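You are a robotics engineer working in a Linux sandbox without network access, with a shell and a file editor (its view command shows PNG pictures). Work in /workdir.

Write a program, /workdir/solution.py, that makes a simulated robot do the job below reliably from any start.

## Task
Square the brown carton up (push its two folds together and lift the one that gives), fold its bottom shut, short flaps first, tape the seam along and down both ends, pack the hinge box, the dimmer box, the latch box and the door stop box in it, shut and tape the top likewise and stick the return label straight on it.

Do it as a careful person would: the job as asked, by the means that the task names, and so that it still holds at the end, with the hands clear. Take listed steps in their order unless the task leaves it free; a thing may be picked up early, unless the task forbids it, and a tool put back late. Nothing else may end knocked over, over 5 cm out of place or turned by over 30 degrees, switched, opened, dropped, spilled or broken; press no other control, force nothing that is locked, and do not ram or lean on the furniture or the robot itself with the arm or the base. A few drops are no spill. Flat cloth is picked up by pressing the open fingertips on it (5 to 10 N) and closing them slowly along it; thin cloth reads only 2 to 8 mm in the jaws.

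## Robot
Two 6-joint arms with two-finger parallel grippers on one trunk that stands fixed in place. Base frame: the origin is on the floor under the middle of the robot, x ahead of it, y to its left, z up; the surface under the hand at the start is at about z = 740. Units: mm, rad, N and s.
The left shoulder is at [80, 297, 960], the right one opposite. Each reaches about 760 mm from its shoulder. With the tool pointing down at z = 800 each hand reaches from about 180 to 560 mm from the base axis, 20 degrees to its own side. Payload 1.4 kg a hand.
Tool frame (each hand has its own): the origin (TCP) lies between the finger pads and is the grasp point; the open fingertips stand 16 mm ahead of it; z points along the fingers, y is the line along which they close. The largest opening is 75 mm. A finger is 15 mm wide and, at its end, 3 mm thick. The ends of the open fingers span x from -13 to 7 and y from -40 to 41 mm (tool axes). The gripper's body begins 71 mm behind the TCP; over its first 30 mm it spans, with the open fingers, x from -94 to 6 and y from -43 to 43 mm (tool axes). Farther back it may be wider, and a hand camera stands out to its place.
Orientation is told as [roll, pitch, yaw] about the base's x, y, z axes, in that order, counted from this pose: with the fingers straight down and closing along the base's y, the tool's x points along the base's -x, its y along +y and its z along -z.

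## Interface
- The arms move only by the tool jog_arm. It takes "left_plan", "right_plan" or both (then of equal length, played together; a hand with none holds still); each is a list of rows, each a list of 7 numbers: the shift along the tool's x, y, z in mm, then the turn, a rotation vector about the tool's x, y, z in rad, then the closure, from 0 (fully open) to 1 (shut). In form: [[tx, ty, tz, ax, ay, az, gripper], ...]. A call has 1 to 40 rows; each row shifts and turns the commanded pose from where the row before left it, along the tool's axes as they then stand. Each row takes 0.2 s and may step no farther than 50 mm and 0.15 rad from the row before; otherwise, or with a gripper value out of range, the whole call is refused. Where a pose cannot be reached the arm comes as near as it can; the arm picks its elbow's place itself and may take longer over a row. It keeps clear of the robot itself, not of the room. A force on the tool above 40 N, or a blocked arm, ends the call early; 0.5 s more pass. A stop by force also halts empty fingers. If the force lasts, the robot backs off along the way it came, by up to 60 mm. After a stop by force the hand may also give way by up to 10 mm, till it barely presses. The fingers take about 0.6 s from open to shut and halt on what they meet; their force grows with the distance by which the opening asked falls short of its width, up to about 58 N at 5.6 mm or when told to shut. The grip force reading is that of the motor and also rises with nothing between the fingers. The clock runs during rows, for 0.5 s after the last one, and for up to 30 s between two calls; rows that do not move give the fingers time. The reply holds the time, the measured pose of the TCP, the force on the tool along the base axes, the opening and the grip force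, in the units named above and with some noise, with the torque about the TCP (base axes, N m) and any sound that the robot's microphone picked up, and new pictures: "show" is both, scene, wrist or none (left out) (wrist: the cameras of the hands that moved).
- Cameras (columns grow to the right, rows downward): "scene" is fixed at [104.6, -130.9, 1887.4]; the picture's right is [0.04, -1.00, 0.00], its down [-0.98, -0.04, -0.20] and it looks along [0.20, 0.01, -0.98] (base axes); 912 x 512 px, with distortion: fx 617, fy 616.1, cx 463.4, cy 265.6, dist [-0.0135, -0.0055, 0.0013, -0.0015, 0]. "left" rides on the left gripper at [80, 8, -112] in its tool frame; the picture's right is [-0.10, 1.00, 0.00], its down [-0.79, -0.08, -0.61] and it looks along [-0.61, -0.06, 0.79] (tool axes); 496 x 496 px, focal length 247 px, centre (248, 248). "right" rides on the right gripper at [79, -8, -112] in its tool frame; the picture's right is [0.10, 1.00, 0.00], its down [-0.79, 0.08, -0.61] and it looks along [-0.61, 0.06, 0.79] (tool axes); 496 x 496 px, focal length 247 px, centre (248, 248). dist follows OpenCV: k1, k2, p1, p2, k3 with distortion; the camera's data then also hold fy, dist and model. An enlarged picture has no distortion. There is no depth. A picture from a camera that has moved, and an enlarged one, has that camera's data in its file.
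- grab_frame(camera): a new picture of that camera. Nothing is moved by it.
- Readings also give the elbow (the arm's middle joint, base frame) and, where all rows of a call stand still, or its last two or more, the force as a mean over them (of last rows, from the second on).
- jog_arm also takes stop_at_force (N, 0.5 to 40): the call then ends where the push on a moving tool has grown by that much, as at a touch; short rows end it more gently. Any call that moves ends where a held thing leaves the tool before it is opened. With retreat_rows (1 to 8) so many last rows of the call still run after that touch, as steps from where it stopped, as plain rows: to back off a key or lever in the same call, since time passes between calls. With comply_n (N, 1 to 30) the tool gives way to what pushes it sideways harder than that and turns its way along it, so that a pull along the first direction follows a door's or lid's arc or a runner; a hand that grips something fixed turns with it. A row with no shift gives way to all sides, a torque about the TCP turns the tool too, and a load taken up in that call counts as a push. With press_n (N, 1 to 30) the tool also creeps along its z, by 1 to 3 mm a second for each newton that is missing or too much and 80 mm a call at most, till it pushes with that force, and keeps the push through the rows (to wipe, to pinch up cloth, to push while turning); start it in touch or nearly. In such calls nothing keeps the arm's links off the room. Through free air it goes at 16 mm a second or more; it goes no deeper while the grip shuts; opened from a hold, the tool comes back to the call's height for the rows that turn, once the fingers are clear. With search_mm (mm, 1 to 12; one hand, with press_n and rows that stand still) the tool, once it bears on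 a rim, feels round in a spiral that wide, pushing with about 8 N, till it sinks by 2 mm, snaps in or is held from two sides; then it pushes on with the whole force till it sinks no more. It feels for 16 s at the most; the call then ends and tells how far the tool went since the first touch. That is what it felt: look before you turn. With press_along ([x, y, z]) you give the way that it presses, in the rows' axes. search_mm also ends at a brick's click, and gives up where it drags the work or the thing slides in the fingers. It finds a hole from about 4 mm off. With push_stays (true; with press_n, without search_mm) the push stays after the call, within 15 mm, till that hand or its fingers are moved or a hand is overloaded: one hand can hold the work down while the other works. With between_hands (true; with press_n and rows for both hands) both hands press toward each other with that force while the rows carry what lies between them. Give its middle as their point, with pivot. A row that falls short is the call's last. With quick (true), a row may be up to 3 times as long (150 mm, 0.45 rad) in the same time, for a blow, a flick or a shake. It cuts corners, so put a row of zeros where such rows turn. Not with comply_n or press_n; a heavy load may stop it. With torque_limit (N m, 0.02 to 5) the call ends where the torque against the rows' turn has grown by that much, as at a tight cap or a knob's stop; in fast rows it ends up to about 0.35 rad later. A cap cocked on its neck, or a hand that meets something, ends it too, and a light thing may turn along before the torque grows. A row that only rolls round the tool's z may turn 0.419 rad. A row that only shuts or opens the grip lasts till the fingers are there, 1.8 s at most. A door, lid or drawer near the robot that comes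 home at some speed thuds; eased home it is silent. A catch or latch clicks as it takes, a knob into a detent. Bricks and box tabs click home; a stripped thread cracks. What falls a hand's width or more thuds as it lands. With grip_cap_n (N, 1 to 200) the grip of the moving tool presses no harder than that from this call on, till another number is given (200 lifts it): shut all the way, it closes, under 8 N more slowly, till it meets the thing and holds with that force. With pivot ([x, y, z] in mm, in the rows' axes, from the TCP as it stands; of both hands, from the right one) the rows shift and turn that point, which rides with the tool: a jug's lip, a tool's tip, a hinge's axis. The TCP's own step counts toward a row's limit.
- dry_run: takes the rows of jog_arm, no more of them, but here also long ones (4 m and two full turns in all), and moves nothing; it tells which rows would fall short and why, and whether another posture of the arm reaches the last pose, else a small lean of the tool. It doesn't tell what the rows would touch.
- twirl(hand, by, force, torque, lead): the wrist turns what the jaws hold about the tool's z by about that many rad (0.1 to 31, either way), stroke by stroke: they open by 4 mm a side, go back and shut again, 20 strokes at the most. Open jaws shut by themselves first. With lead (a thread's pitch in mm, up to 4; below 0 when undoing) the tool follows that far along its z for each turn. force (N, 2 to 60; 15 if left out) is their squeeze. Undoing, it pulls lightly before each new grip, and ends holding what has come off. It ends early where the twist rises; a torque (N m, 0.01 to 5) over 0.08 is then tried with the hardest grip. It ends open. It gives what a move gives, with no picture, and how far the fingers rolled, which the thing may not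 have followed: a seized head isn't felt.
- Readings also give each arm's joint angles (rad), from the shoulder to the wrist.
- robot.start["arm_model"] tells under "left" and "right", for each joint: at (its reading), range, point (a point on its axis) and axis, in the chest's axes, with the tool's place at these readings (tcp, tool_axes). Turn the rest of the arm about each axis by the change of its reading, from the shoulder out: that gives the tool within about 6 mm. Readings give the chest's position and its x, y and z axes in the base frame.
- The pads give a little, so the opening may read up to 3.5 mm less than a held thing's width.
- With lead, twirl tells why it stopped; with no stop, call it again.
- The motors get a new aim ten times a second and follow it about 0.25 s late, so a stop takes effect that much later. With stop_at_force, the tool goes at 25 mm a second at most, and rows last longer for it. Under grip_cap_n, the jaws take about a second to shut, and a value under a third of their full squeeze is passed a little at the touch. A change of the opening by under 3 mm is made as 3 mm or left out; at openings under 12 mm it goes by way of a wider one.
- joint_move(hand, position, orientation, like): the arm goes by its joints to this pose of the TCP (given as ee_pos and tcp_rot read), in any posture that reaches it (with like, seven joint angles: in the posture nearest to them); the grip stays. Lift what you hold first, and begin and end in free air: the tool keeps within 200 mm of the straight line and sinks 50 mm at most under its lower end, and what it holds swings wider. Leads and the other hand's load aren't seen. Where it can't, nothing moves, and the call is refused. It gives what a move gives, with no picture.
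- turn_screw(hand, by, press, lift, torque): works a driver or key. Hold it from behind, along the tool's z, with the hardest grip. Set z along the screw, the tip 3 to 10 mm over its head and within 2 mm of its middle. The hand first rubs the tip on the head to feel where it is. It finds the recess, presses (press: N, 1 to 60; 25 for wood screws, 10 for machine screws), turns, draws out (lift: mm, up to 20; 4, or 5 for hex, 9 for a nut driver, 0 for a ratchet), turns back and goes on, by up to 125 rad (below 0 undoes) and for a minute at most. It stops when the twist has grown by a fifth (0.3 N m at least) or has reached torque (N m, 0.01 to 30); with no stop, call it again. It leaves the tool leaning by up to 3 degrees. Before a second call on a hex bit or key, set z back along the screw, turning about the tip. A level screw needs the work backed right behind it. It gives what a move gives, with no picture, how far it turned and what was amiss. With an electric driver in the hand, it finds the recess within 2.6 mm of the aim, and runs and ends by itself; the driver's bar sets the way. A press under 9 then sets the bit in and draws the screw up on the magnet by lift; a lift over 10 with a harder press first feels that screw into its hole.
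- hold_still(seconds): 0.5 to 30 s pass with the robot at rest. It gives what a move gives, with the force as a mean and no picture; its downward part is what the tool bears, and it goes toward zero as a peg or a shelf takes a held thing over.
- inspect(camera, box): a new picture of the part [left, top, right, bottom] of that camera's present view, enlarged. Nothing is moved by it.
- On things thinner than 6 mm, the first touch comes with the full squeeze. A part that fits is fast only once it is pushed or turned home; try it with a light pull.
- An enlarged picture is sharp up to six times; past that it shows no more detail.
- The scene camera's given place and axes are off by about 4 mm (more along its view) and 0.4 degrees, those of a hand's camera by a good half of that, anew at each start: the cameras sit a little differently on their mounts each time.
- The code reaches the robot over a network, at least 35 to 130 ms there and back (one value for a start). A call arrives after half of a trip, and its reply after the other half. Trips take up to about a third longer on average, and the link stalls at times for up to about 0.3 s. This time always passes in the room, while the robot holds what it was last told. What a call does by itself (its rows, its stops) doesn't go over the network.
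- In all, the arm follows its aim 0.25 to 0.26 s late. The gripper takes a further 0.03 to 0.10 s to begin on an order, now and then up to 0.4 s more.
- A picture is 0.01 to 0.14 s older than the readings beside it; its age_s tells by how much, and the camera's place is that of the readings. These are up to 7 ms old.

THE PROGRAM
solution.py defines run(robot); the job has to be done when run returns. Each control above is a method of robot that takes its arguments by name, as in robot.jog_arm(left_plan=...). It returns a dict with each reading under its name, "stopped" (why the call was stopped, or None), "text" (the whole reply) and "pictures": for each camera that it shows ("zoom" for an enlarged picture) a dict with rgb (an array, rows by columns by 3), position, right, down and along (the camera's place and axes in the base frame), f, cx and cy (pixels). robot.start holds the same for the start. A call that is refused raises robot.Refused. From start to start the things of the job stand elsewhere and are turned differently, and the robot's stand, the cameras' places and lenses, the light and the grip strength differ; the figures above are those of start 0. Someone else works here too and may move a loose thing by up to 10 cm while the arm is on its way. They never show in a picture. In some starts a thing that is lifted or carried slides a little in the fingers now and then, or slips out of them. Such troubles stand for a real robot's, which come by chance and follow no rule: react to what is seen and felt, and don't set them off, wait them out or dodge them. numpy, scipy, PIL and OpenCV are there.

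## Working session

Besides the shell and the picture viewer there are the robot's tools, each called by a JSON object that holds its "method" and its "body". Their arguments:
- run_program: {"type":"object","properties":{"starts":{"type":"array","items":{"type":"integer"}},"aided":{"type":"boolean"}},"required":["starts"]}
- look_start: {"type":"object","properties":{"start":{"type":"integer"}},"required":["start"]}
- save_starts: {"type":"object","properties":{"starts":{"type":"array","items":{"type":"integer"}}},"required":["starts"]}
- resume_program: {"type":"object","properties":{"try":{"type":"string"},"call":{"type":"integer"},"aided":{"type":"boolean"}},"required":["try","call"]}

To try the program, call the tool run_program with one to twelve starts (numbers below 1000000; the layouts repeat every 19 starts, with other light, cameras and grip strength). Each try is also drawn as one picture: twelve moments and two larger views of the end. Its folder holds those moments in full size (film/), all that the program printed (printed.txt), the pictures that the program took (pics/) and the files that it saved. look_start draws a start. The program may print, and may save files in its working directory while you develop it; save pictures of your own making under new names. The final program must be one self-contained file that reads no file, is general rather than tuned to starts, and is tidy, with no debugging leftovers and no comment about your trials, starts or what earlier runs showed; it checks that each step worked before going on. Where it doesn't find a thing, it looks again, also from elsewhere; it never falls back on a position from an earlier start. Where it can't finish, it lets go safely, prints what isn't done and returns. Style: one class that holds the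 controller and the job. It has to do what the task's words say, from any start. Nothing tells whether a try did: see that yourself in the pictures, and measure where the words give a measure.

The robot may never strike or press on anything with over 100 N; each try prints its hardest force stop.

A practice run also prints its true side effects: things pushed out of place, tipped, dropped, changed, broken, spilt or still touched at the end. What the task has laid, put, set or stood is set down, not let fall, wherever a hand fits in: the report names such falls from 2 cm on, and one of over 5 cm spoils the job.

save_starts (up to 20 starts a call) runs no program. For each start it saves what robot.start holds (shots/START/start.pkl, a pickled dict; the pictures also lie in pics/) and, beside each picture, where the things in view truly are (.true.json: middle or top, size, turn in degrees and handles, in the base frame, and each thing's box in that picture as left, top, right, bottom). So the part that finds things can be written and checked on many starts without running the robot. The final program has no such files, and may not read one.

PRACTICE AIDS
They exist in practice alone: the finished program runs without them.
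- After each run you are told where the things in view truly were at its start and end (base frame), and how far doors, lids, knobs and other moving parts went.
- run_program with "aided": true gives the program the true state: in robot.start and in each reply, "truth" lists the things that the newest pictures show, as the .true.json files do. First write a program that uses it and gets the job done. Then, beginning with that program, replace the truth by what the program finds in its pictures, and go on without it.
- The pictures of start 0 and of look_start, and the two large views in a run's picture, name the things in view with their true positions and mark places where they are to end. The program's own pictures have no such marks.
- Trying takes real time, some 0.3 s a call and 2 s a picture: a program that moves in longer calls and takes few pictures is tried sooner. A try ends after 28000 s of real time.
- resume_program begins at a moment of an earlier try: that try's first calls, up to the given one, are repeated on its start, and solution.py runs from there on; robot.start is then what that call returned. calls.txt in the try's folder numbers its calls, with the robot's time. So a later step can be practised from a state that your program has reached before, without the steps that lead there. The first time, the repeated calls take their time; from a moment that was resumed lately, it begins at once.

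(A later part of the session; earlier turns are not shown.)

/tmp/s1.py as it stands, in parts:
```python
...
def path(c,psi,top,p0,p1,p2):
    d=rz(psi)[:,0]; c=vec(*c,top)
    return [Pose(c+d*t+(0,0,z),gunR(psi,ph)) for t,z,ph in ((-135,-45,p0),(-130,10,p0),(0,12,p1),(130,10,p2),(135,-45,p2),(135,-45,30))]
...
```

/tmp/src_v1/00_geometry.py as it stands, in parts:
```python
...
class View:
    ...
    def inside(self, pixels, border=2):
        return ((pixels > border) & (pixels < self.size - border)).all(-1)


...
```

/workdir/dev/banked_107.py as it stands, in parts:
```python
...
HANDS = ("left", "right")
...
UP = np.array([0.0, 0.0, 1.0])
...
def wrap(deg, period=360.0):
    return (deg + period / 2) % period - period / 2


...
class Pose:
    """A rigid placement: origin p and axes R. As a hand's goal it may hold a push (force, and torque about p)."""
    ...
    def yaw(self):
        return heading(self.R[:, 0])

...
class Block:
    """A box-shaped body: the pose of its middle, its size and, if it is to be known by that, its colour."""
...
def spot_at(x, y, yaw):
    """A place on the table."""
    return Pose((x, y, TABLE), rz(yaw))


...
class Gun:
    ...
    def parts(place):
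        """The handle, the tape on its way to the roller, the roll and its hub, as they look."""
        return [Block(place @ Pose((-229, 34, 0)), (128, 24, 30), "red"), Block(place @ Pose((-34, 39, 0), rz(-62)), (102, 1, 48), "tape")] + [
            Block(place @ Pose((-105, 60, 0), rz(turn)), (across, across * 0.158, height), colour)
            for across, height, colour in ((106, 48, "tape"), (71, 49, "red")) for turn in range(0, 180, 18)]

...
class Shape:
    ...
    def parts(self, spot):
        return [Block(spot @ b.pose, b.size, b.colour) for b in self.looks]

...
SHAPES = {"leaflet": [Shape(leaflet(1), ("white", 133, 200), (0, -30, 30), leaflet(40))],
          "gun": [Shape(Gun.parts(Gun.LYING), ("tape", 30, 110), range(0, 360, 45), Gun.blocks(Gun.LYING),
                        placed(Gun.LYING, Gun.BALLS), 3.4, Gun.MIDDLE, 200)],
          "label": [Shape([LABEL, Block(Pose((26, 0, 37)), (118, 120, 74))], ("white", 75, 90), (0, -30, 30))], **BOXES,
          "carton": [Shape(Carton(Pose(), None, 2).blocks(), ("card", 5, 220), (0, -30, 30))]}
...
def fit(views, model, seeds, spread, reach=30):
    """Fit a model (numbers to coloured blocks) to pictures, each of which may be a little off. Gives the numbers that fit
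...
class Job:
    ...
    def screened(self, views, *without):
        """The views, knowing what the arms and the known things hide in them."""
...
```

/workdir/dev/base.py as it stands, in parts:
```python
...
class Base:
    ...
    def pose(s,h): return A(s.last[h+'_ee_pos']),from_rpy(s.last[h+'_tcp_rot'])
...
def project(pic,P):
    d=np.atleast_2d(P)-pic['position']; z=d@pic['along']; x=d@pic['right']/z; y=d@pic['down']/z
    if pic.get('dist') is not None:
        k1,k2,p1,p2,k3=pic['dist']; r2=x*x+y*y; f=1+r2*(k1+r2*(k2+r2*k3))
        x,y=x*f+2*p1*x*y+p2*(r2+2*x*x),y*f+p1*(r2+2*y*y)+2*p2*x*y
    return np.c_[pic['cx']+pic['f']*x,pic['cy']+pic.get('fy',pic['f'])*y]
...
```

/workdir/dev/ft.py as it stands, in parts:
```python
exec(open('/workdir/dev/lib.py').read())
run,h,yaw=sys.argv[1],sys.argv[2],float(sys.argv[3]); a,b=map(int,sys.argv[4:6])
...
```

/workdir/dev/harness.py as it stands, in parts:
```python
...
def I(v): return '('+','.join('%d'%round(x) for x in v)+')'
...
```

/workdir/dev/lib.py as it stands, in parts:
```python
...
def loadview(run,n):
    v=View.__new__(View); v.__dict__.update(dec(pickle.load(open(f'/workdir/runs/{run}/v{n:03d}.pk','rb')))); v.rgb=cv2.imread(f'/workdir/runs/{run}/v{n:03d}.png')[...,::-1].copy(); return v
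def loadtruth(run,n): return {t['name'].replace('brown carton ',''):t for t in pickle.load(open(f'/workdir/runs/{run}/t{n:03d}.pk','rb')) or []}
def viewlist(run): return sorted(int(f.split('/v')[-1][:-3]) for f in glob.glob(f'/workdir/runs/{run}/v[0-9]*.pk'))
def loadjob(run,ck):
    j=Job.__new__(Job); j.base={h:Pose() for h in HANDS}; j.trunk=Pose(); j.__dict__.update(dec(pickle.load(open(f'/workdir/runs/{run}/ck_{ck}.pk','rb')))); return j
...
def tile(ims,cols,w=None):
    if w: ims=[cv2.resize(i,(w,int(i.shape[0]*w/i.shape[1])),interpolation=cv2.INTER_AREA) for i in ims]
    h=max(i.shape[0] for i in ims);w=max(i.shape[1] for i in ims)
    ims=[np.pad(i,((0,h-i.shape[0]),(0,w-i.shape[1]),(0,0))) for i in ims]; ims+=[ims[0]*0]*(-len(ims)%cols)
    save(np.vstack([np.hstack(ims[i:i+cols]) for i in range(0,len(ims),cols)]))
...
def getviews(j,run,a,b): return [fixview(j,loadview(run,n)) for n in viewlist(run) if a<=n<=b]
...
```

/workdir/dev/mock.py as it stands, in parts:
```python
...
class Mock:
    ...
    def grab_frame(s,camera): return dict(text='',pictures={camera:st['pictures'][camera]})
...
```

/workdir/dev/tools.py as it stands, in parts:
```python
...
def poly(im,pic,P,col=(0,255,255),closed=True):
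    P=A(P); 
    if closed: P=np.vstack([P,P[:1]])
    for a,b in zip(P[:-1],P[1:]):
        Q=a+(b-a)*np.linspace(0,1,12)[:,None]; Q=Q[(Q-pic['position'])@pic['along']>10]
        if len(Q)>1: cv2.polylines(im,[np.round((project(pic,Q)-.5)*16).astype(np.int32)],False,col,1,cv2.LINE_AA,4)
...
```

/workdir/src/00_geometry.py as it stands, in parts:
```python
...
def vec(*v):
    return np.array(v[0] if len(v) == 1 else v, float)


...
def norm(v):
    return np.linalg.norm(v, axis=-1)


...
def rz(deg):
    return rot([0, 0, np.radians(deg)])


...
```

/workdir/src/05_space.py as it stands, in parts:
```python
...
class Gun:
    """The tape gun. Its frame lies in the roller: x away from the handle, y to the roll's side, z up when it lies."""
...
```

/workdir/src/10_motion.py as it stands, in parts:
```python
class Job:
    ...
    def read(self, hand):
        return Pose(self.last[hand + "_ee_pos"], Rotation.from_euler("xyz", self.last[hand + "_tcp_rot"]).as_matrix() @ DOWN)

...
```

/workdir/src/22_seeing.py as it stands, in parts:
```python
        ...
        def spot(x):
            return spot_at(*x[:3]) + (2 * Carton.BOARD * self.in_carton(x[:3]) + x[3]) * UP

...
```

```bash
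cd /workdir && cat src/10_motion.py src/12_planning.py
```

```text
class Job:
    """The controller of the two arms and the packing job."""

    def __init__(self, robot):
        self.robot = robot
        self.last = robot.start
        self.offset = {h: np.zeros(6) for h in HANDS}
        self.base, self.trunk = {h: Pose() for h in HANDS}, Pose()
        self.lens_error = {c: Pose() for c in HANDS + ("scene",)}
        self.scene = View("scene", robot.start["pictures"]["scene"])
        self.lens = {h: View(h, robot.start["pictures"][h]) for h in HANDS}
        self.mount = {h: self.read(h).inv() @ self.lens[h].told for h in HANDS}
        self.sent = {h: self.read(h) for h in HANDS}
        self.goal = dict(self.sent)
        self.load = {h: None for h in HANDS}
        self.grip = {h: 0.0 for h in HANDS}
        self.held = {h: None for h in HANDS}
        self.carried = {h: None for h in HANDS}
        self.hold, self.adrift = {}, set()
        self.extra = {h: np.zeros(3) for h in HANDS}
        self.point = {h: vec(0, 0, 16) for h in HANDS}
        self.things, self.spots, self.shape, self.grey = {}, {}, {}, {}
        self.carton, self.guesses, self.seen_at = None, [], None
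        self.home = self.rest = None

    def call(self, control, **arguments):
        try:
            return getattr(self.robot, control)(**arguments)
        except self.robot.Refused as refusal:
            raise Failed("the robot refused a call (%s)" % refusal)

    # ---- poses: "read" is what the motors tell, all others are corrected by the calibration

    def read(self, hand):
        return Pose(self.last[hand + "_ee_pos"], Rotation.from_euler("xyz", self.last[hand + "_tcp_rot"]).as_matrix() @ DOWN)

    def angles(self, hand, pose):
        return inverse(hand, self.base[hand].inv() @ pose)[0]

    def tool_at(self, hand, q):
        return self.base[hand] @ forward(hand, q)

    def corrected(self, hand, pose):
        return self.tool_at(hand, inverse(hand, pose)[0] + self.offset[hand])

    def at(self, hand):
        return self.corrected(hand, self.read(hand))

    def aim(self, hand):
        return self.goal[hand]

    def give(self, hand, pose):
        """How far the soft joints yield to the pose's push and to the weight in the hand."""
        push = pose.push
        if self.load[hand] is not None:
            weight, middle = self.load[hand]
            push = pose.pushing((0, 0, weight), pose(middle)).push
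        return jacobian(hand, inverse(hand, pose)[0]).T @ push / STIFFNESS if push.any() else np.zeros(6)

    def spring(self, hand, point):
        """The arm's stiffness (N/mm, a matrix) at a point that rides with the tool."""
        pose = self.aim(hand).ahead(0)
        J = vec([pose.pushing(f, point).push for f in np.eye(3)]) @ jacobian(hand, inverse(hand, pose)[0])
        return np.linalg.inv(1000 * (J / STIFFNESS) @ J.T + 0.3 * np.eye(3))

    def room(self, hand, pose):
        """Least distance to a joint limit (degrees) or to the end of the reach (mm)."""
        q, room = inverse(hand, self.base[hand].inv() @ pose)
        q = q - self.offset[hand]
        return min(room + 3 * (room > 3), np.degrees(np.minimum(q - LIMITS[:, 0], LIMITS[:, 1] - q)).min())

    def force(self, hand):
        return vec(self.last[hand + "_force"])

    def width(self, hand):
        return float(self.last[hand + "_grip_width"])

    # ---- motion

    def command(self, hand, pose):
        """What the motors must be told for the hand to come to a pose."""
        q = self.angles(hand, pose) - self.offset[hand] + self.give(hand, pose)
        return forward(hand, np.clip(q, LIMITS[:, 0] + 0.005, LIMITS[:, 1] - 0.005))

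    def regain(self, hand):
        """After a stop, the pose that the rows count from is only roughly known. A move by the joints sets it anew."""
        goal = self.at(hand)
        pose = self.command(hand, goal)
        with suppress(Failed):
            self.last = self.call("joint_move", hand=hand, position=pose.p.tolist(), like=list(self.last[hand + "_joint angles"]),
                                  orientation=Rotation.from_matrix(pose.R @ DOWN).as_euler("xyz").tolist())
            self.sent[hand], self.goal[hand] = pose, goal
            self.adrift.discard(hand)

    def row(self, hand, pose, closure):
        """The row that leads from the pose last sent to this one."""
        self.goal[hand], self.grip[hand] = pose, closure
        step = self.sent[hand].inv() @ self.command(hand, pose)
        shift, turn = step.p, log(step.R)
        scale = 1 / max(1.0, norm(shift) / 49.5, norm(turn) / 0.149)
        self.sent[hand] = self.sent[hand] @ Pose(shift * scale, rot(turn * scale))
        return [round(float(v), 6) for v in np.r_[shift * scale, turn * scale, closure]]

    def play(self, plans, **options):
        """Play lists of (pose, closure), one a row. Returns False if the motion was stopped or fell short."""
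        count, first = max(len(plan) for plan in plans.values()), 0
        while first < count:
            rows, passed = {hand: [] for hand in plans}, {hand: [] for hand in plans}
            for (hand, plan), i in product(plans.items(), range(first, min(count, first + 40))):
                rows[hand].append(self.row(hand, *plan[min(i, len(plan) - 1)]))
                passed[hand].append((self.sent[hand], self.goal[hand]))
            before = {hand: self.read(hand) for hand in HANDS}
            self.last = self.call("jog_arm", **{hand + "_plan": rows[hand] for hand in plans}, **options)
            stopped = self.last["stopped"]
            short = re.findall(r"(left|right) hand out of reach[^:]*: row (\d+)(.*short by [0-3]\.\d mm and 0\.0)?", self.last["text"])
            if not stopped and not short:
                first += 40
                continue
            self.adrift = set(HANDS)
            if not stopped:
                row, far_off = int(short[0][1]), [hand for hand, _, slightly in short if not slightly]
                for hand in plans:
                    self.sent[hand], self.goal[hand] = (self.read(hand), self.at(hand)) if hand in far_off else passed[hand][row - 1]
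                if far_off:
                    return False
                first += row
                continue
            pressing = {h: self.goal[h] for h in HANDS if h not in plans and self.goal[h].push.any()}
            for hand in HANDS:
                self.sent[hand], self.goal[hand] = self.read(hand) if hand in plans else before[hand], self.at(hand)
            self.need("held thing left" in stopped, "a hand met too much resistance")
            if pressing:
                self.move(**pressing)
            slip = re.search(r"row (\d+).*held thing left", stopped)
            if not slip or any(self.held[hand] is not None for hand in plans):
                return False
            first += max(1, int(slip[1]))  # card that yields between the fingers is no lost load
        return True

    def move(self, left=None, right=None, speed=150.0, spin=35.0, grip=None, rest=0, joints=False, **options):
        """Move through poses on straight lines (or by the joints), at mm/s and degrees/s."""
        ways = {h: w if isinstance(w, list) else [w] for h, w in (("left", left), ("right", right)) if w is not None}
        now = {h: self.aim(h) for h in ways}
        closure = {h: self.grip[h] if grip is None else grip.get(h, self.grip[h]) if isinstance(grip, dict) else grip for h in ways}
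        plans = {h: [] for h in ways}
        for i in range(max(len(w) for w in ways.values())):
            goal = {h: w[min(i, len(w) - 1)] for h, w in ways.items()}
            seconds = 0.0
            for h in ways:
                probe = [self.between(h, now[h], goal[h], t, joints) for t in np.linspace(0, 1, 7 if joints else 2)]
                seconds = max(seconds, norm(goal[h].push[:3] - now[h].push[:3]) / 10)
                for a, b in zip(probe, probe[1:]):
                    part = max(norm(b.p - a.p) / speed, np.degrees(norm(log(a.R.T @ b.R))) / spin)
                    seconds = max(seconds, part * (len(probe) - 1))
            count = max(1, int(np.ceil(seconds / 0.2 - 0.05)))
            for h in ways:
                plans[h] += [(self.between(h, now[h], goal[h], k / count, joints), closure[h]) for k in range(1, count + 1)]
            now = goal
        return self.play({h: plan + plan[-1:] * rest for h, plan in plans.items()}, **options)

    def between(self, hand, a, b, t, joints):
        if not joints:
            return a.toward(b, t)
        pose = self.tool_at(hand, (1 - t) * self.angles(hand, a) + t * self.angles(hand, b))
        return Pose(pose.p, pose.R, a.push + t * (b.push - a.push))

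    def go(self, hand, way, **options):
        return self.move(**{hand: way}, **options)

    def jaws(self, hand, opening, rest=3, **options):
        """Set the opening in mm."""
        return self.go(hand, self.aim(hand), grip=float(np.clip(1 - opening / 75, 0, 1)), rest=rest, **options)

    def settle(self, within=0.8, tries=3, **goals):
        """Move to poses in free air, and take out what the joints' friction leaves over."""
        sent = dict(goals)
        self.move(**sent, speed=60, rest=1)
        for _ in range(tries):
            misses = {h: goals[h].p - self.at(h).p for h in goals}
            if max(norm(m) for m in misses.values()) < within:
                break
            sent = {h: sent[h] + 0.8 * np.clip(misses[h], -8, 8) for h in goals}
            self.move(**sent, speed=60, rest=1)
        return {h: sent[h].p - goals[h].p for h in goals}

    def firm(self, cap=7.0, free=None, **options):
        """One short move in contact. What it falls short by adds to the push of the next, which makes the arms stiff.
        Along a hand's free direction the push stays as given."""
        goals = {h: options.pop(h) for h in HANDS if h in options}
        pushed = {h: g.pushing(self.extra[h], g(self.point[h])) for h, g in goals.items()}
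        done = self.move(**pushed, **{"speed": 60, **options})
        for hand, goal in goals.items():
            point = goal(self.point[hand])
            keep = np.eye(3) - (np.outer(free[hand], free[hand]) if free and hand in free else 0)
            more = keep @ self.spring(hand, point) @ keep @ (point - self.at(hand)(self.point[hand]))
            extra = self.extra[hand] + 0.6 * more
            self.extra[hand] = extra * min(1.0, cap / (norm(extra) + 1e-6))
        return done

    def resting(self, hand):
        """The hand's goal, shifted sideways to where its fingertips have come to rest."""
        aim = self.aim(hand).ahead(0)
        return aim + (self.at(hand)(0, 0, 16) - aim(0, 0, 16)) * (1, 1, 0)

    def ease(self, *hands):
        for hand in hands or HANDS:
            self.extra[hand] = np.zeros(3)

    @staticmethod
    def need(condition, trouble):
        if not condition:
            raise Failed(trouble)

    def miss(self, hand):
        """From where the hand's working point should be to where it is."""
        return self.at(hand)(self.point[hand]) - self.aim(hand)(self.point[hand])

    def on_track(self, *hands, within=18.0):
        for hand in hands:
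            self.need(norm(self.miss(hand)) < within, "the %s hand was held back" % hand)
    # ---- keeping clear of things

    def blocks(self, *without):
        found = {"table": [Block(Pose((0, 0, TABLE - 50)), (4000, 4000, 100))],
                 "trunk": [Block(self.trunk @ Pose(middle), size) for middle, size in TRUNK],
                 "carton": self.carton.blocks() if self.carton else [], **self.things}
        return [block for name, blocks in found.items() if name not in without for block in blocks]

    def balls(self, hand, pose=None, opening=None):
        q = pose if isinstance(pose, np.ndarray) else self.angles(hand, pose or self.aim(hand))
        if opening is None:
            opening = max(self.width(hand), 75 * (1 - self.grip[hand]))
        return placed(self.base[hand], arm_balls(hand, q, opening, self.held[hand]))

    def rate(self, hand, way, blocks, opening=None, other=None, touching=0, enough=15.0, beat=-999.0):
        """The least of joint room (degrees) and clearance (mm) along a way. Blocks may be given pose by pose."""
        worst = enough
        for pose in way:
            worst = min(worst, self.room(hand, pose))
            if worst <= beat:
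                return worst
        for i, pose in enumerate(way):
            balls = self.balls(hand, pose, opening)
            if touching:
                balls = balls[norm(balls[:, :3] - pose(0, 0, 16)) > touching]
            worst = min(worst, distance(balls, blocks[i] if isinstance(blocks[0], list) else blocks),
                        999 if other is None else ball_distance(balls, other) - 18)
            if worst <= beat:
                break
        return worst

    def choose(self, hand, make, options, blocks, opening=None, other=None, touching=0, enough=15.0, least=0.0, what="the work"):
        """The first of the options whose way is rated high enough, or else the best."""
        option, rating = self.best(options, lambda o, beat: self.rate(hand, make(*o), blocks, opening, other, touching, enough, beat), enough)
        self.need(rating >= least, "the %s hand has no room for %s" % (hand, what))
        return option

    def raised(self, hand, up, pose=None):
        """The hand's pose with the fingertips higher up, pitched outward as far as the reach asks."""
        pose = pose or self.aim(hand)
        across = unit(np.cross(pose.p - BASE[hand], UP))
        poses = (tip_at(pose(0, 0, 16) + up * UP, rot(across * np.radians(pitch)) @ pose.R) for pitch in range(0, 46, 3))
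        return self.best(poses, lambda p, _: self.room(hand, p), 5)[0]

    def way_up(self, hand, grasp, opening, blocks, beat=-999.0):
        """The shift that takes a hand up from a grasp, straight if there is room for that, and its rating."""
        shifts = [rz(bearing) @ vec(out, 0, up) for out, up in ((0, 65), (25, 60), (45, 48), (55, 32), (65, 12)) for bearing in range(0, 360, 20 if out else 360)]
        other = self.balls(OTHER[hand])
        there = self.rate(hand, [grasp], blocks, opening, other)
        if there <= beat:
            return shifts[0], there
        return self.best(shifts, lambda shift, top: self.rate(hand, [grasp + t * shift for t in (1, 0.6, 0.3)], blocks, opening, other, 0, there, top),
                         min(0, there - 3))

    def route(self, hand, goal, blocks, opening=None):
        """Joint angles to pass through on a free way to the goal (two random trees, then short cuts)."""
        other = self.balls(OTHER[hand])
        ends = [self.angles(hand, pose) for pose in (self.aim(hand), goal)]
        low, high = LIMITS[:, 0] + self.offset[hand] + 0.04, LIMITS[:, 1] + self.offset[hand] - 0.04

        def gap(balls):
            return min(distance(balls, blocks), ball_distance(balls, other) - 18)

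        end_balls = [self.balls(hand, q, opening) for q in ends]
        end_gaps = [gap(balls) - 2 for balls in end_balls]

        def free(a, b):
            t = 0.0
            while t < 1:
                balls = self.balls(hand, a + t * (b - a), opening)
                needed = min([20.0] + [g + 0.1 * norm(balls - e).max() for g, e in zip(end_gaps, end_balls)])
                spare = gap(balls) - needed
                if spare < 0:
                    return False
                t += (0.8 * spare + 6) / (100 * norm(self.balls(hand, a + (t + 0.01) * (b - a), opening) - balls).max() + 1e-6)
            return True

        if free(*ends):
            return ends[1:]
        random = np.random.default_rng(0)
        trees = [[[q]] for q in ends]
        for attempt in range(1500):
            own, far = trees[attempt % 2], trees[1 - attempt % 2]
            wish = ends[0] + random.uniform(0, 1, 6) * (ends[1] - ends[0]) + random.normal(0, 0.3 + attempt / 2000, 6)
            branch = min(own, key=lambda b: norm(b[-1] - wish))
            step = np.clip(wish, low, high) - branch[-1]
            q = branch[-1] + step * min(1.0, random.uniform(0.1, 0.9) / norm(step))
            if not free(q, branch[-1]):
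                continue
            own.append(branch + [q])
            meeting = min(far, key=lambda b: norm(b[-1] - q))
            if free(q, meeting[-1]):
                path = (own[-1] + meeting[::-1])[::1 - 2 * (attempt % 2)]
                for _ in range(40):
                    i, j = sorted(random.choice(len(path) - 1, 2, replace=False))
                    a, b = [path[k] + random.uniform() * (path[k + 1] - path[k]) for k in (i, j)]
                    if free(a, b):
                        path = path[:i + 1] + [a, b] + path[j + 1:]
                corners = [0]
                while corners[-1] < len(path) - 1:
                    i = corners[-1]
                    corners.append(next(j for j in range(len(path) - 1, i, -1) if j == i + 1 or free(path[i], path[j])))
                return [path[i] for i in corners[1:]]
        raise Failed("no free way for the %s arm" % hand)

    def travel(self, hand, goal, opening=None, blocks=None, speed=220.0):
        """Bring a hand to a pose through free air, around what stands in the way."""
        if goal.off(self.aim(hand), 100) < 0.5 and (opening is None or abs(1 - opening / 75 - self.grip[hand]) < 0.01):
            return
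        if hand in self.adrift:
            self.regain(hand)
        widest = None if opening is None else max(opening, self.width(hand))
        way = [self.tool_at(hand, q) for q in self.route(hand, goal, self.blocks() if blocks is None else blocks, widest)]
        if not self.go(hand, [pose for pose in way for _ in range(2)], joints=True, speed=speed, spin=40,
                       grip=None if opening is None else 1 - opening / 75):
            raise Failed("the %s arm was stopped on its way" % hand)

    def travel_both(self, **goals):
        """Bring hands to their (pose, opening), in an order in which neither is in the other's way."""
        gaps = {h: ball_distance(self.balls(h, *goals[h]), self.balls(OTHER[h])) for h in goals}
        first = max(goals, key=gaps.get)
        if gaps[first] < 35:
            self.watch(OTHER[first], self.carton.pose.p)
        for hand in sorted(goals, key=gaps.get, reverse=True):
            self.travel(hand, *goals[hand])

    def approach_carton(self, **goals):
        """Bring hands to their (pose, opening) at the carton, and see that it is still where it was. Gives it as seen from there."""
        self.travel_both(**goals)
        was = self.carton
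        self.need(self.find_carton() < 14, "the carton was moved")
        seen = self.carton
        self.put_carton(was)
        self.travel_both(**goals)
        return seen

    def watch(self, hand, point, turn=0, facing=None):
        """Take a hand out of the way, with its camera turned to a point: from the side that a wall is facing, or else so
        that the scene camera sees the point too."""
        side, eye = SIDE[hand], self.scene.pose.p
        sight = [Block(Pose(point + t * (eye - point), axes(eye - point, x=(1, 0, 0))), (330 * (1 - t), 330 * (1 - t), 150)) for t in (0.1, 0.25, 0.4, 0.55)]
        blocks, other = self.blocks(), self.balls(OTHER[hand])

        def pose(height, azimuth, radius, roll):
            wrist = vec(60, 300 * side, height) + rz(side * (azimuth + turn)) @ vec(radius, 0, 0)
            aim = unit(point - wrist)
            return Pose(wrist, pointing(heading(aim), -np.degrees(np.arcsin(aim[2])), side * roll)) @ Pose((44, 0, 166))

        def rating(goal, beat):
            if self.rate(hand, [goal], blocks, 75, other, enough=40, beat=5) <= 5 or distance(self.balls(hand, goal, 75), blocks) < 30:
                return -900.0
            return distance(self.balls(hand, goal, 75), sight) if facing is None else unit((goal @ self.mount[hand]).p - point) @ facing - 0.45

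        places = ((1170, 1110), (5, 25, -15, 50), (250, 320, 200)) if facing is None else ((1100, 1030), (0, 12), (300, 450, 520, 550))
        goal, found = self.best((pose(*o) for o in product(*places, (0, 45, -45))), rating, 0)
        if found > -900 and norm(goal.p - self.aim(hand).p) > 25:
            self.travel(hand, goal, 75)
```

```bash
cd /workdir && grep -v -E 's (jog_arm|inspect|grab_frame)$' runs/107_start1004/calls.txt | cut -c1-200; grep STAGE runs/108_start1004/notes.txt | cut -c1-30; cat src/40_turning.py
```

```text
363 526.2 s joint_move
365 528.4 s joint_move
#23 STAGE cal |l e(1,0,0) P(0,
#96 STAGE sq |l e(-3,1,-2) P(0
#142 STAGE stand |l e(-2,1,-1)
#320 STAGE taped0 |l e(-2,3,0)
#373 STAGE up |l e(-1,1,-1) P(
#532 STAGE packed |l e(1,3,0) 
#714 STAGE taped1 |l e(-2,2,0)
#740 STAGE home |l e(-2,2,0) P
#808 STAGE label |l e(1,0,1) P

    # ---- turning the carton

    def stand_up(self, spot, height):
        """Take the lying carton by the near flap of its roof and rock it over its far edge onto its far end."""
        carton = self.carton
        foot = vec(-Carton.HALF[0], 0, -height)
        reach = vec(Carton.WIDTH * (sin(carton.square) - 0.5), 0, Carton.LONG + 68) - foot
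        poise = np.degrees(np.arctan2(reach[2], reach[0]))
        start = Pose(carton.flap(2)(0, 0, 68), carton.spot.R)
        end = spot @ Pose((foot[0], -Carton.WIDTH / 2 * cos(carton.square), 0))

        def pose(turn, roll, dip, steep, tilt):
            rise = ry(tilt - 90) @ reach
            place = start.toward(end @ Pose((max(rise[0], 0), 0, 0)), np.clip((tilt - 15) / (poise - 15), 0, 1))
            R = place.R @ ry(np.clip(tilt + 8, dip, steep)) @ pointing(turn, 0, roll)
            bearing = np.interp(tilt, (poise - 22, poise - 10, poise - 3, poise + 2, 80, 90), (0, -11, -11, 8, 8, 0))
            return Pose(np.r_[place.p[:2], TABLE + rise[2] - bearing if tilt else start.p[2]], R).ahead(-7)

        def way(*option):
            return [pose(*option, 0).ahead(-45)] + [pose(*option, t) for t in (0, 25, 42, poise, 75, 90)]

        hand, loose = "right", max(poise + 6, 58)
        options = [(turn, roll, dip, steep) for dip, steep, turn, roll in product((24, 30, 36), (60, 52), (0, 15, -15, 30), (90, -90))]
        option = self.choose(hand, way, options, self.blocks("carton"), 34, enough=8, least=-4, what="standing the carton up")
        self.approach_carton(**{hand: (way(*option)[0], 40)})
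        standing = Carton(spot, height, carton.square, carton.upper, carton.lower)
        self.guesses = [standing]
        self.go(hand, pose(*option, 0), speed=60, rest=1)
        self.pinch(hand)
        self.go(hand, [pose(*option, t) for t in np.linspace(5, loose, 12)], speed=80)
        self.note("poised")
        self.go(hand, [pose(*option, t) for t in np.linspace(loose, 80, 4)], speed=70, grip=1 - 15 / 75)
        self.go(hand, [pose(*option, t) for t in (85, 90)], speed=50, grip=1 - 24 / 75, rest=2)
        self.go(hand, [pose(*option, 90), pose(*option[:3], 48, 90).ahead(-20) + 28 * UP], speed=60, grip=0.4)
        self.carton, self.guesses = standing, [carton]

    def topple(self, spot):
        """Lift the carton by its near upper corners between two fingertips, so that it swings over, and lay it on its far wall."""
        point = vec(-62, 0, 27)
        reach = point - (Carton.HALF[0], 0, -Carton.ON_FLAPS)
        arc = [spot @ Pose(ry(tilt) @ reach - (Carton.ON_FLAPS, 0, 0)) for tilt in (50, 58, 66, 74, 81, 87, 90)]
        first = self.carton.pose @ Pose(point)
        high = Pose(np.r_[first.p[:2], arc[0].p[2] + 10], first.R)

        def goal(hand, cant, lean, axle, gap=0.0, force=0.0, weight=0.0):
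            side = SIDE[hand]
            R = axle.R @ rx(-side * cant) @ ry(-lean) @ DOWN
            self.point[hand] = vec(np.clip(lean, -7, 7), side * 37.5, 16)
            touch = axle(0, side * (Carton.HALF[1] + gap), 0)
            return Pose(touch - R @ self.point[hand], R).pushing(axle.R @ vec(0, -side * force, weight / 2), touch)

        def style(hand, leans, *places):
            return vec(self.choose(hand, lambda *o: [goal(hand, *o, *place) for place in places], product((42, 52), leans),
                                   self.blocks("carton"), 75, enough=10, what="the carton's ends"))

        styles = {h: (style(h, (25, 10, 40, -10, 55, 70), (first + 45 * UP, 15), (first,), (high,)),
                      style(h, (25, 10, -10), (arc[0] + 10 * UP,), (arc[-1],))) for h in HANDS}

        def both(t, *place):
            return {h: goal(h, *(1 - t) * styles[h][0] + t * styles[h][1], *place) for h in HANDS}

        self.approach_carton(**{h: (pose, 75) for h, pose in both(0, first + 45 * UP, 15).items()})
        lying = Carton(spot, None, 90, self.carton.lower[[0, 1, 3, 2]], self.carton.upper[[0, 1, 3, 2]])
        self.guesses = [lying, lying.moved(spot.toward(self.carton.spot, 0.7))]
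        self.settle(within=1.5, **both(0, first, 10))
        for force in (0, 4, 9):
            self.firm(**both(0, first, -1, force), free={"left": first.R[:, 1]}, cap=4)
            self.note("clamp", force)
        self.on_track("left", "right")
        for t, axle in ([(0, first.toward(high, t)) for t in (0.2, 0.45, 0.7, 1)]
                        + [(t, high.toward(arc[0] + 10 * UP, t)) for t in np.linspace(0, 1, 7)[1:]] + [(1, axle) for axle in arc]):
            weight = np.interp(axle.p[2], (arc[0].p[2] - 5, high.p[2]), (1.3, 2.5))
            self.firm(**both(t, axle, -1, 9, weight), free={"left": axle.R[:, 1]}, cap=4)
            self.note("topple", axle.p[2])
            self.on_track("left", "right", within=25)
        self.ease()
        self.move(**{h: [both(1, arc[-1], 18)[h], both(1, arc[-1] + 50 * UP, 18)[h]] for h in HANDS}, speed=60)
        self.carton, self.guesses = lying, [self.carton]
```

```bash
cd /workdir && sed -n 345,385p runs/107_start1004/calls.txt | tr '\n' ';'; ls runs/107_start1004/pics/*.png | xargs -n1 basename | awk -F_ '$1>=355 && $1<=405' | tr '\n' ' '; python3 - <<'E'
exec(open('/workdir/dev/lib.py').read())
F=[f for f in sorted(glob.glob('/workdir/runs/107_start1004/pics/*.png')) if 355<=int(f.split('/')[-1][:3])<=405]
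ims=[]
for f in F:
    im=cv2.imread(f)[...,::-1]; k=230/max(im.shape); im=cv2.resize(im,None,fx=k,fy=k,interpolation=cv2.INTER_AREA); cv2.putText(im,f.split('/')[-1],(2,12),0,.45,(255,255,0)); ims.append(im)
tile(ims,6)
E
cat runs/107_start1004/pics/$(ls runs/107_start1004/pics | grep json | sed -n 100p) | head -c 600
```

```text
345 496.6 s jog_arm;346 499.7 s jog_arm;347 501.8 s jog_arm;348 502.0 s inspect;349 502.1 s inspect;350 502.3 s inspect;351 508.4 s jog_arm;352 508.5 s inspect;353 508.7 s inspect;354 508.8 s grab_frame;355 510.8 s jog_arm;356 512.4 s jog_arm;357 516.0 s jog_arm;358 518.9 s jog_arm;359 520.0 s jog_arm;360 521.5 s jog_arm;361 523.3 s jog_arm;362 525.4 s jog_arm;363 526.2 s joint_move;364 527.5 s jog_arm;365 528.4 s joint_move;366 531.9 s jog_arm;367 532.0 s inspect;368 532.2 s inspect;369 532.3 s inspect;370 532.8 s inspect;371 533.0 s inspect;372 533.1 s inspect;373 539.2 s jog_arm;374 539.4 s inspect;375 539.5 s grab_frame;376 539.7 s inspect;377 541.0 s jog_arm;378 542.5 s jog_arm;379 543.5 s jog_arm;380 545.2 s jog_arm;381 548.0 s jog_arm;382 550.3 s jog_arm;383 556.8 s jog_arm;384 557.0 s inspect;385 557.1 s grab_frame;356_zoom.png 357_left.png 358_right.png 387_zoom.png 388_zoom.png 389_zoom.png 391_zoom.png 392_zoom.png 393_right.png {"position": [182.1, -220.4, 1070.0], "right": [-0.512, 0.7308, 0.4514], "down": [0.3664, -0.2895, 0.8843], "along": [0.7769, 0.6181, -0.1195], "f": 386.1, "cx": 251.9, "cy": 388.0, "age_s": 0.027}
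```

View /tmp/m.png

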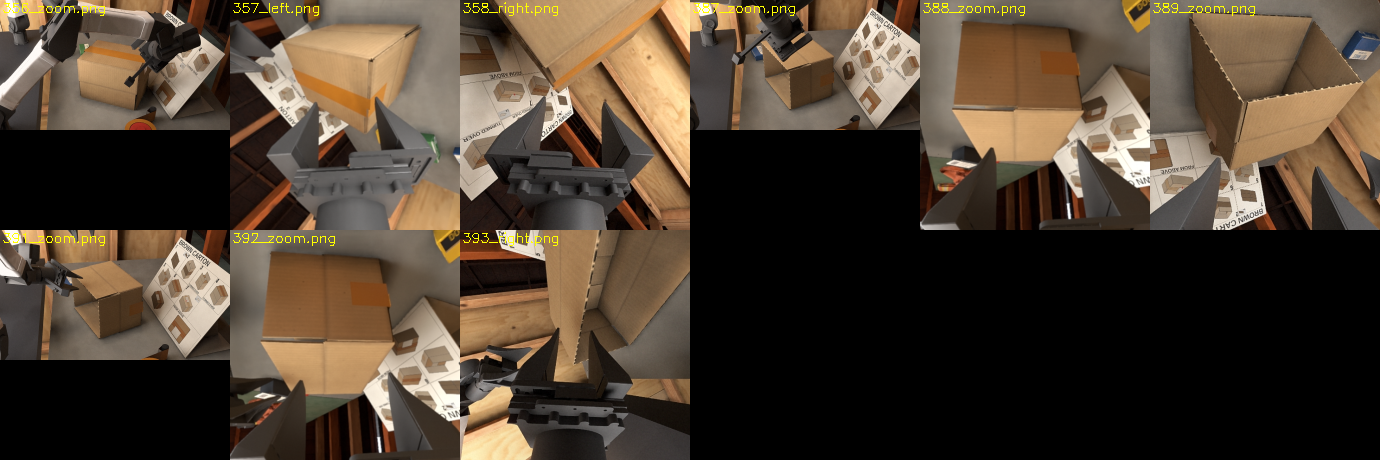

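```bash
cd /workdir && cat > solution.py <<'E'
import cv2, numpy as np
def run(robot):
    print(robot.start["stopped"]); print(robot.start["text"][:1300])
    ims=[cv2.resize(robot.grab_frame(camera=c)["pictures"][c]["rgb"],(w,400)) for c,w in (("scene",712),("left",400),("right",400))]
    cv2.imwrite("now.png",np.hstack(ims)[...,::-1])
    raise SystemExit
E
```

```text
(no output)
```

{"method": "resume_program", "body": {"try": "107_start1004", "call": 358, "aided": true}}

```text
start 1004: the program ran to its end; ended at 519 s after 3 calls; force stops 0; side effects: returns front top is still touched; picture: runs/109_start1004/film.png
truly, at the start (base frame, mm): brown carton middle [418.0, 138.0, 742.0], turned -84.0 degrees; hinge box middle [262.0, 372.0, 754.0], turned -76.0 degrees; brown carton inside top [374.0, 134.0, 828.0], turned -84.0 degrees; dimmer box middle [367.0, 340.0, 759.0], turned -88.0 degrees; latch box middle [456.0, 361.0, 756.0], turned -104.0 degrees; door stop box middle [537.0, 331.0, 757.0], turned 77.0 degrees; return label middle [325.0, -447.0, 815.0], turned -115.0 degrees; brown carton back bottom flap middle [342.0, -40.0, 752.0], turned to 0.0 degrees (shut 90.0, open 0.0); brown carton right bottom flap middle [350.0, -75.0, 745.0], turned to -0.0 degrees (shut 90.0, open 0.0); brown carton front bottom flap middle [325.0, 129.0, 742.0], turned to 0.0 degrees (shut 90.0, open 0.0); brown carton back wall middle [435.0, -31.0, 752.0], turned to 178.0 degrees (shut 90.0, open 0.0); brown carton left bottom flap middle [325.0, 164.0, 749.0], turned to 0.0 degrees (shut 90.0, open 0.0); brown carton right wall middle [439.0, -66.0, 745.0], turned to 2.0 degrees (shut 90.0, open 0.0); brown carton left wall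 middle [415.0, 173.0, 749.0], turned to 2.0 degrees (shut 90.0, open 0.0); brown carton back top flap middle [529.0, -22.0, 752.0], turned to 0.0 degrees (shut 90.0, open 0.0); brown carton right top flap middle [529.0, -57.0, 745.0], turned to -0.0 degrees (shut 90.0, open 0.0)
truly, at the end (base frame, mm): brown carton middle [482.0, 125.0, 813.0], turned -70.0 degrees; hinge box middle [262.0, 372.0, 754.0], turned -76.0 degrees; brown carton inside top [406.0, 97.0, 758.0], turned -70.0 degrees; door stop box middle [537.0, 331.0, 757.0], turned 77.0 degrees; return label middle [325.0, -447.0, 815.0], turned -115.0 degrees; brown carton front top flap middle [472.0, 121.0, 907.0], turned to -1.0 degrees (shut 90.0, open 0.0); brown carton left top flap middle [350.0, 203.0, 892.0], turned to -0.0 degrees (shut 90.0, open 0.0); brown carton right top flap middle [433.0, -26.0, 892.0], turned to -0.0 degrees (shut 90.0, open 0.0); brown carton back top flap middle [312.0, 56.0, 885.0], turned to 0.6 degrees (shut 90.0, open 0.0); brown carton front bottom flap middle [448.0, 112.0, 758.0], turned to 90.2 degrees (shut 90.0, open 0.0); brown carton right wall middle [444.0, -22.0, 803.0], turned to 87.7 degrees (shut 90.0, open 0.0); brown carton left wall middle [361.0, 207.0, 803.0], turned to 87.7 degrees (shut 90.0, open 0.0); brown carton right bottom flap middle [433.0, 20.0, 756.0], turned to 89.9 degrees (shut 90.0, open 0.0); brown carton left bottom flap middle [382.0, 169.0, 756.0], turned to 89.9 degrees (shut 90.0, open 0.0); brown carton back wall middle [322.0, 60.0, 792.0], turned to 92.3 degrees (shut 90.0, open 0.0); brown carton back bottom flap middle [369.0, 77.0, 747.0], turned to 90.2 degrees (shut 90.0, open 0.0)
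truly, parts that move: brown carton back bottom flap turns from 90 (shut) to 0 (open) degrees: 0 at the start, -18 to 90.3 on the way, 90.2 at the end; brown carton right bottom flap turns from 90 (shut) to 0 (open) degrees: -0 at the start, -0.7 to 135.5 on the way, 89.9 at the end; brown carton front bottom flap turns from 90 (shut) to 0 (open) degrees: 0 at the start, -23.7 to 90.3 on the way, 90.2 at the end; brown carton back wall turns from 90 (shut) to 0 (open) degrees: 178 at the start, 45 to 178 on the way, 92.3 at the end; brown carton left bottom flap turns from 90 (shut) to 0 (open) degrees: 0 at the start, -0.4 to 140.4 on the way, 89.9 at the end; brown carton right wall turns from 90 (shut) to 0 (open) degrees: 2 at the start, 2 to 135 on the way, 87.7 at the end; brown carton left wall turns from 90 (shut) to 0 (open) degrees: 2 at the start, 2 to 135 on the way, 87.7 at the end; brown carton back top flap turns from 90 (shut) to 0 (open) degrees: 0 at the start, -1 to 5 on the way, 0.6 at the end
None
time: 518.9
left_ee_pos: [349.8, 272.2, 1015.5]
left_tcp_rot: [0.037, -0.658, -1.077]
left_force: [0.6, -1.6, -0.9]
left_ft_torque: [0.02, 0.02, 0.01]
left_grip_width: 75.0
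left_grasp_force: 0.1
left_joint angles: [-0.11, -0.152, 0.0, 1.871, 1.103, 0.986, -1.079]
left_elbow: [39.9, 298.2, 1221.1]
right_ee_pos: [466.6, 122.2, 951.6]
right_tcp_rot: [-0.616, -0.255, 2.054]
right_force: [0.0, -0.1, 0.2]
right_ft_torque: [0.07, 0.02, -0.06]
right_grip_width: 15.0
right_grasp_force: 2.2
right_joint angles: [0.88, 0.757, 0.0, 1.049, 0.674, 1.604, -1.105]
right_elbow: [188.2, -145.1, 1152.0]
right joints allow a turn about the tool's z of: [3.142, -0.873]
chest position: [0.1, -0.2, 960.1]
chest axes: [[1.0, 0.0, 0.0], [0.0, 1.0, 0.0], [0.0, 0.0, 1.0]]
```

{"method": "resume_program", "body": {"try": "107_start1004", "call": 359}}

```text
start 1004: the program ran to its end; ended at 521 s after 3 calls; force stops 1, the hardest at 40 N; side effects: none; picture: runs/110_start1004/film.png
truly, at the start (base frame, mm): brown carton middle [418.0, 138.0, 742.0], turned -84.0 degrees; hinge box middle [262.0, 372.0, 754.0], turned -76.0 degrees; brown carton inside top [374.0, 134.0, 828.0], turned -84.0 degrees; dimmer box middle [367.0, 340.0, 759.0], turned -88.0 degrees; latch box middle [456.0, 361.0, 756.0], turned -104.0 degrees; door stop box middle [537.0, 331.0, 757.0], turned 77.0 degrees; return label middle [325.0, -447.0, 815.0], turned -115.0 degrees; brown carton back bottom flap middle [342.0, -40.0, 752.0], turned to 0.0 degrees (shut 90.0, open 0.0); brown carton right bottom flap middle [350.0, -75.0, 745.0], turned to -0.0 degrees (shut 90.0, open 0.0); brown carton front bottom flap middle [325.0, 129.0, 742.0], turned to 0.0 degrees (shut 90.0, open 0.0); brown carton back wall middle [435.0, -31.0, 752.0], turned to 178.0 degrees (shut 90.0, open 0.0); brown carton left bottom flap middle [325.0, 164.0, 749.0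], turned to 0.0 degrees (shut 90.0, open 0.0); brown carton right wall middle [439.0, -66.0, 745.0], turned to 2.0 degrees (shut 90.0, open 0.0); brown carton left wall middle [415.0, 173.0, 749.0], turned to 2.0 degrees (shut 90.0, open 0.0); brown carton back top flap middle [529.0, -22.0, 752.0], turned to 0.0 degrees (shut 90.0, open 0.0); brown carton right top flap middle [529.0, -57.0, 745.0], turned to -0.0 degrees (shut 90.0, open 0.0)
truly, at the end (base frame, mm): brown carton middle [479.0, 121.0, 792.0], turned -72.0 degrees; hinge box middle [262.0, 372.0, 754.0], turned -76.0 degrees; brown carton inside top [397.0, 94.0, 748.0], turned -72.0 degrees; door stop box middle [537.0, 331.0, 757.0], turned 77.0 degrees; return label middle [325.0, -447.0, 815.0], turned -115.0 degrees; brown carton front top flap middle [481.0, 121.0, 886.0], turned to -2.2 degrees (shut 90.0, open 0.0); brown carton left top flap middle [360.0, 206.0, 882.0], turned to -0.0 degrees (shut 90.0, open 0.0); brown carton right top flap middle [436.0, -25.0, 882.0], turned to -0.0 degrees (shut 90.0, open 0.0); brown carton back top flap middle [317.0, 60.0, 886.0], turned to 0.6 degrees (shut 90.0, open 0.0); brown carton front bottom flap middle [438.0, 107.0, 742.0], turned to 90.2 degrees (shut 90.0, open 0.0); brown carton right wall middle [436.0, -25.0, 792.0], turned to 87.7 degrees (shut 90.0, open 0.0); brown carton left wall middle [360.0, 206.0, 792.0], turned to 87.7 degrees (shut 90.0, open 0.0); brown carton right bottom flap middle [421.0, 15.0, 746.0], turned to 89.9 degrees (shut 90.0, open 0.0); brown carton back wall middle [316.0, 60.0, 792.0], turned to 92.3 degrees (shut 90.0, open 0.0); brown carton left bottom flap middle [375.0, 166.0, 746.0], turned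 to 89.9 degrees (shut 90.0, open 0.0); brown carton back bottom flap middle [357.0, 74.0, 742.0], turned to 90.2 degrees (shut 90.0, open 0.0)
truly, parts that move: brown carton back bottom flap turns from 90 (shut) to 0 (open) degrees: 0 at the start, 0 to 90.2 on the way, 90.2 at the end; brown carton right bottom flap turns from 90 (shut) to 0 (open) degrees: -0 at the start, -0 to 89.9 on the way, 89.9 at the end; brown carton front bottom flap turns from 90 (shut) to 0 (open) degrees: 0 at the start, 0 to 90.2 on the way, 90.2 at the end; brown carton back wall turns from 90 (shut) to 0 (open) degrees: 178 at the start, 92.3 to 178 on the way, 92.3 at the end; brown carton left bottom flap turns from 90 (shut) to 0 (open) degrees: 0 at the start, 0 to 89.9 on the way, 89.9 at the end; brown carton right wall turns from 90 (shut) to 0 (open) degrees: 2 at the start, 2 to 87.7 on the way, 87.7 at the end; brown carton left wall turns from 90 (shut) to 0 (open) degrees: 2 at the start, 2 to 87.7 on the way, 87.7 at the end; brown carton back top flap turns from 90 (shut) to 0 (open) degrees: 0 at the start, 0 to 0.6 on the way, 0.6 at the end
stopped in row 3 (right hand): the force on the tool passed its limit at 40 N (the readings are from after the stop); the commanded pose is now the measured one
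time: 520.0
left_ee_pos: [349.8, 271.9, 1015.4]
left_tcp_rot: [0.037, -0.656, -1.079]
left_force: [0.7, -1.2, -0.1]
left_ft_torque: [0.0, 0.03, -0.01]
left_grip_width: 75.0
left_grasp_force: 0.1
left_joint angles: [-0.11, -0.152, 0.0, 1.871, 1.101, 0.986, -1.079]
left_elbow: [39.9, 298.2, 1221.1]
right_ee_pos: [474.0, 124.7, 952.3]
right_tcp_rot: [-0.628, -0.253, 2.054]
right_force: [1.2, 0.9, 0.7]
right_ft_torque: [0.03, -0.03, 0.0]
right_grip_width: 23.9
right_grasp_force: 0.1
right_joint angles: [0.874, 0.784, 0.0, 1.011, 0.677, 1.607, -1.11]
right_elbow: [192.2, -142.1, 1147.0]
right joints allow a turn about the tool's z of: [3.142, -0.873]
chest position: [0.1, -0.2, 960.1]
chest axes: [[1.0, 0.0, 0.0], [0.0, 1.0, 0.0], [0.0, 0.0, 1.0]]
stops so far: 1, the hardest at 40 N
stopped in row 3 (right hand): the force on the tool passed its limit at 40 N (the readings are from after the stop); the commanded pose is now the measured one
```

```bash
cd /workdir && cp dev/banked_107.py solution.py && cat > dev/guntest.py <<'E'
"""replay gun searches of aided runs: yaw errors and scores by variant"""
exec(open('/workdir/dev/lib.py').read())
import os
def cases(run):
    N=viewlist(run); cks=sorted((loadjob(run,f.split('ck_')[1][:-3]).ncall,f.split('ck_')[1][:-3]) for f in glob.glob(f'/workdir/runs/{run}/ck_*.pk') if 'cal' not in f)
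    calls=sorted({int(l.split()[0][1:]) for l in open(f'/workdir/runs/{run}/notes.txt') if l.split()[1:3]==['search','gun']})
    for n in calls:
        if n<=cks[0][0]: continue
        j=loadjob(run,[c for k,c in cks if k<=n][-1]); j.held={h:None for h in HANDS}; j.note=lambda *a:0
        a=n
        while a-1 in N and loadview(run,a).name!='scene': a-=1
        T=None
        for k in range(a,n+1):
            if os.path.exists(f'/workdir/runs/{run}/t{k:03d}.pk'): T=loadtruth(run,k).get('red tape gun') or T
        if T: yield n,j,j.screened(getviews(j,run,a,n),'gun'),j.trunk@spot_at(*T['centre'][:2],T['yaw'])@Pose((36,10,0))
if __name__=='__main__':
  S=SHAPES['gun'][0]
  for run in sys.argv[1:]:
    for n,j,V,t in cases(run):
        out=[]
        for colour in ('tape','card'):
            def model(x): return [Block(b.pose,b.size,colour if b.colour=='tape' else b.colour) for b in S.parts(spot_at(*x[:3])+x[3]*UP)]
            x,sc=fit(V,model,[(*t.p[:2],t.yaw(),0)],(40,40,30,.01),36)
            out.append('%s sc%3.0f yaw%3.0f %s'%(colour,100*sc,wrap(x[2]-t.yaw()),I(x[:2]-t.p[:2])))
        print(run[:4]+run[9:],n,' | '.join(out),flush=True)
E
python3 dev/guntest.py 108_start1025 106_start94 108_start1008 2>&1 | tail -70
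```

```text
108_1025 246 tape sc -1 yaw 11 (0,-2) | card sc 58 yaw -1 (1,-2)
108_1025 249 tape sc  1 yaw 11 (0,-2) | card sc 58 yaw -1 (1,-2)
108_1025 258 tape sc 39 yaw 10 (-3,-1) | card sc 52 yaw  9 (-5,-3)
108_1025 280 tape sc 21 yaw -3 (2,-2) | card sc 51 yaw 17 (-2,-2)
108_1025 283 tape sc  4 yaw  1 (0,-3) | card sc 55 yaw 13 (-2,-3)
108_1025 292 tape sc 56 yaw -2 (0,-2) | card sc 69 yaw -1 (1,0)
108_1025 296 tape sc 60 yaw -0 (0,-1) | card sc 71 yaw -0 (0,-2)
108_1025 316 tape sc 75 yaw  0 (1,-1) | card sc 74 yaw  0 (0,-1)
108_1025 420 tape sc 66 yaw -0 (-1,-2) | card sc 77 yaw -0 (-1,-2)
108_1025 501 tape sc 61 yaw -0 (-2,-3) | card sc 73 yaw -1 (-2,-3)
108_1025 835 tape sc 64 yaw -1 (-1,-2) | card sc 74 yaw -1 (-1,-2)
108_1025 915 tape sc 61 yaw -0 (-1,-2) | card sc 75 yaw -0 (-1,-2)
108_1025 929 tape sc 67 yaw -0 (1,-1) | card sc 78 yaw -0 (0,-1)
108_1025 950 tape sc 62 yaw -0 (0,-2) | card sc 72 yaw -1 (-1,-3)
108_1025 954 tape sc 62 yaw -1 (1,-2) | card sc 61 yaw 16 (0,-3)
108_1025 975 tape sc 44 yaw -0 (3,-1) | card sc 60 yaw  1 (1,-2)
108_1025 979 tape sc 57 yaw -1 (1,0) | card sc 71 yaw  0 (0,2)
108_1025 1000 tape sc 64 yaw -1 (1,0) | card sc 74 yaw -0 (1,1)
108_1025 1003 tape sc 66 yaw -1 (2,0) | card sc 73 yaw -0 (1,2)
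108_1025 1012 tape sc 48 yaw -1 (-1,0) | card sc 48 yaw 11 (-2,-1)
108_1025 1019 tape sc 30 yaw -1 (-3,-1) | card sc 64 yaw  0 (-1,0)
108_1025 1022 tape sc 22 yaw  0 (-2,-2) | card sc 63 yaw  1 (-2,-1)
108_1025 1030 tape sc 49 yaw -1 (-1,0) | card sc 51 yaw 12 (-2,-1)
Traceback (most recent call last):
  File "/workdir/dev/guntest.py", line 19, in <module>
    for n,j,V,t in cases(run):
                   ~~~~~^^^^^
  File "/workdir/dev/guntest.py", line 6, in cases
    calls=sorted({int(l.split()[0][1:]) for l in open(f'/workdir/runs/{run}/notes.txt') if l.split()[1:3]==['search','gun']})
                                                 ~~~~^^^^^^^^^^^^^^^^^^^^^^^^^^^^^^^^^^
FileNotFoundError: [Errno 2] No such file or directory: '/workdir/runs/106_start94/notes.txt'
```

```bash
cd /workdir && ls runs | awk -F_ '$1>=99' | while read r; do [ -f runs/$r/notes.txt ] && echo -n "$r "; done; cat > /tmp/g.py <<'E'
__name__='x'
exec(open('/workdir/dev/guntest.py').read())
S=SHAPES['gun'][0]; ims=[]
def parts(spot):
    place=spot@Gun.LYING
    return [Block(place @ Pose((-229, 34, 0)), (128, 24, 30), "red"), Block(place @ Pose((-34, 39, 0), rz(-62)), (102, 1, 48), "tape"),
            Block(place @ Pose((3, 20, 0), rz(-62)), (32, 1, 48), "tape"),Block(place @ Pose((0, 0, 0), rz(-62)), (20, 20, 54))]
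for n,j,V,t in cases('108_start1025'):
    if n in (954,1012,246,280,316):
        for v in V:
            if v.name=='left': continue
            t2=t+vec(0,-1,0); k=1400/v.rgb.shape[0]; im=cv2.resize(v.rgb,None,fx=k,fy=k)
            for b in parts(t2)[1:3]: poly(im,v,b.pose(vec([(-.5,0,-.5),(.5,0,-.5),(.5,0,.5),(-.5,0,.5)])*b.size),k=k)
            c=v.project((t2@Gun.LYING)(-15,25,0))*k; r=85*v.f[0]*k/norm(v.pose.p-t2.p)
            if v.inside(c/k): ims.append(cv2.resize(cv2.getRectSubPix(im,(int(2*r),)*2,tuple(map(float,c))),(300,300)))
tile(ims,5)
E
python3 /tmp/g.py
```

```text
099_start18 100_start18 100_start57 101_start18 102_start59 102_start60 102_start61 102_start62 102_start63 102_start72 102_start74 102_start75 103_start75 104_start75 105_start75 108_start1004 108_start1006 108_start1008 108_start1025 
```

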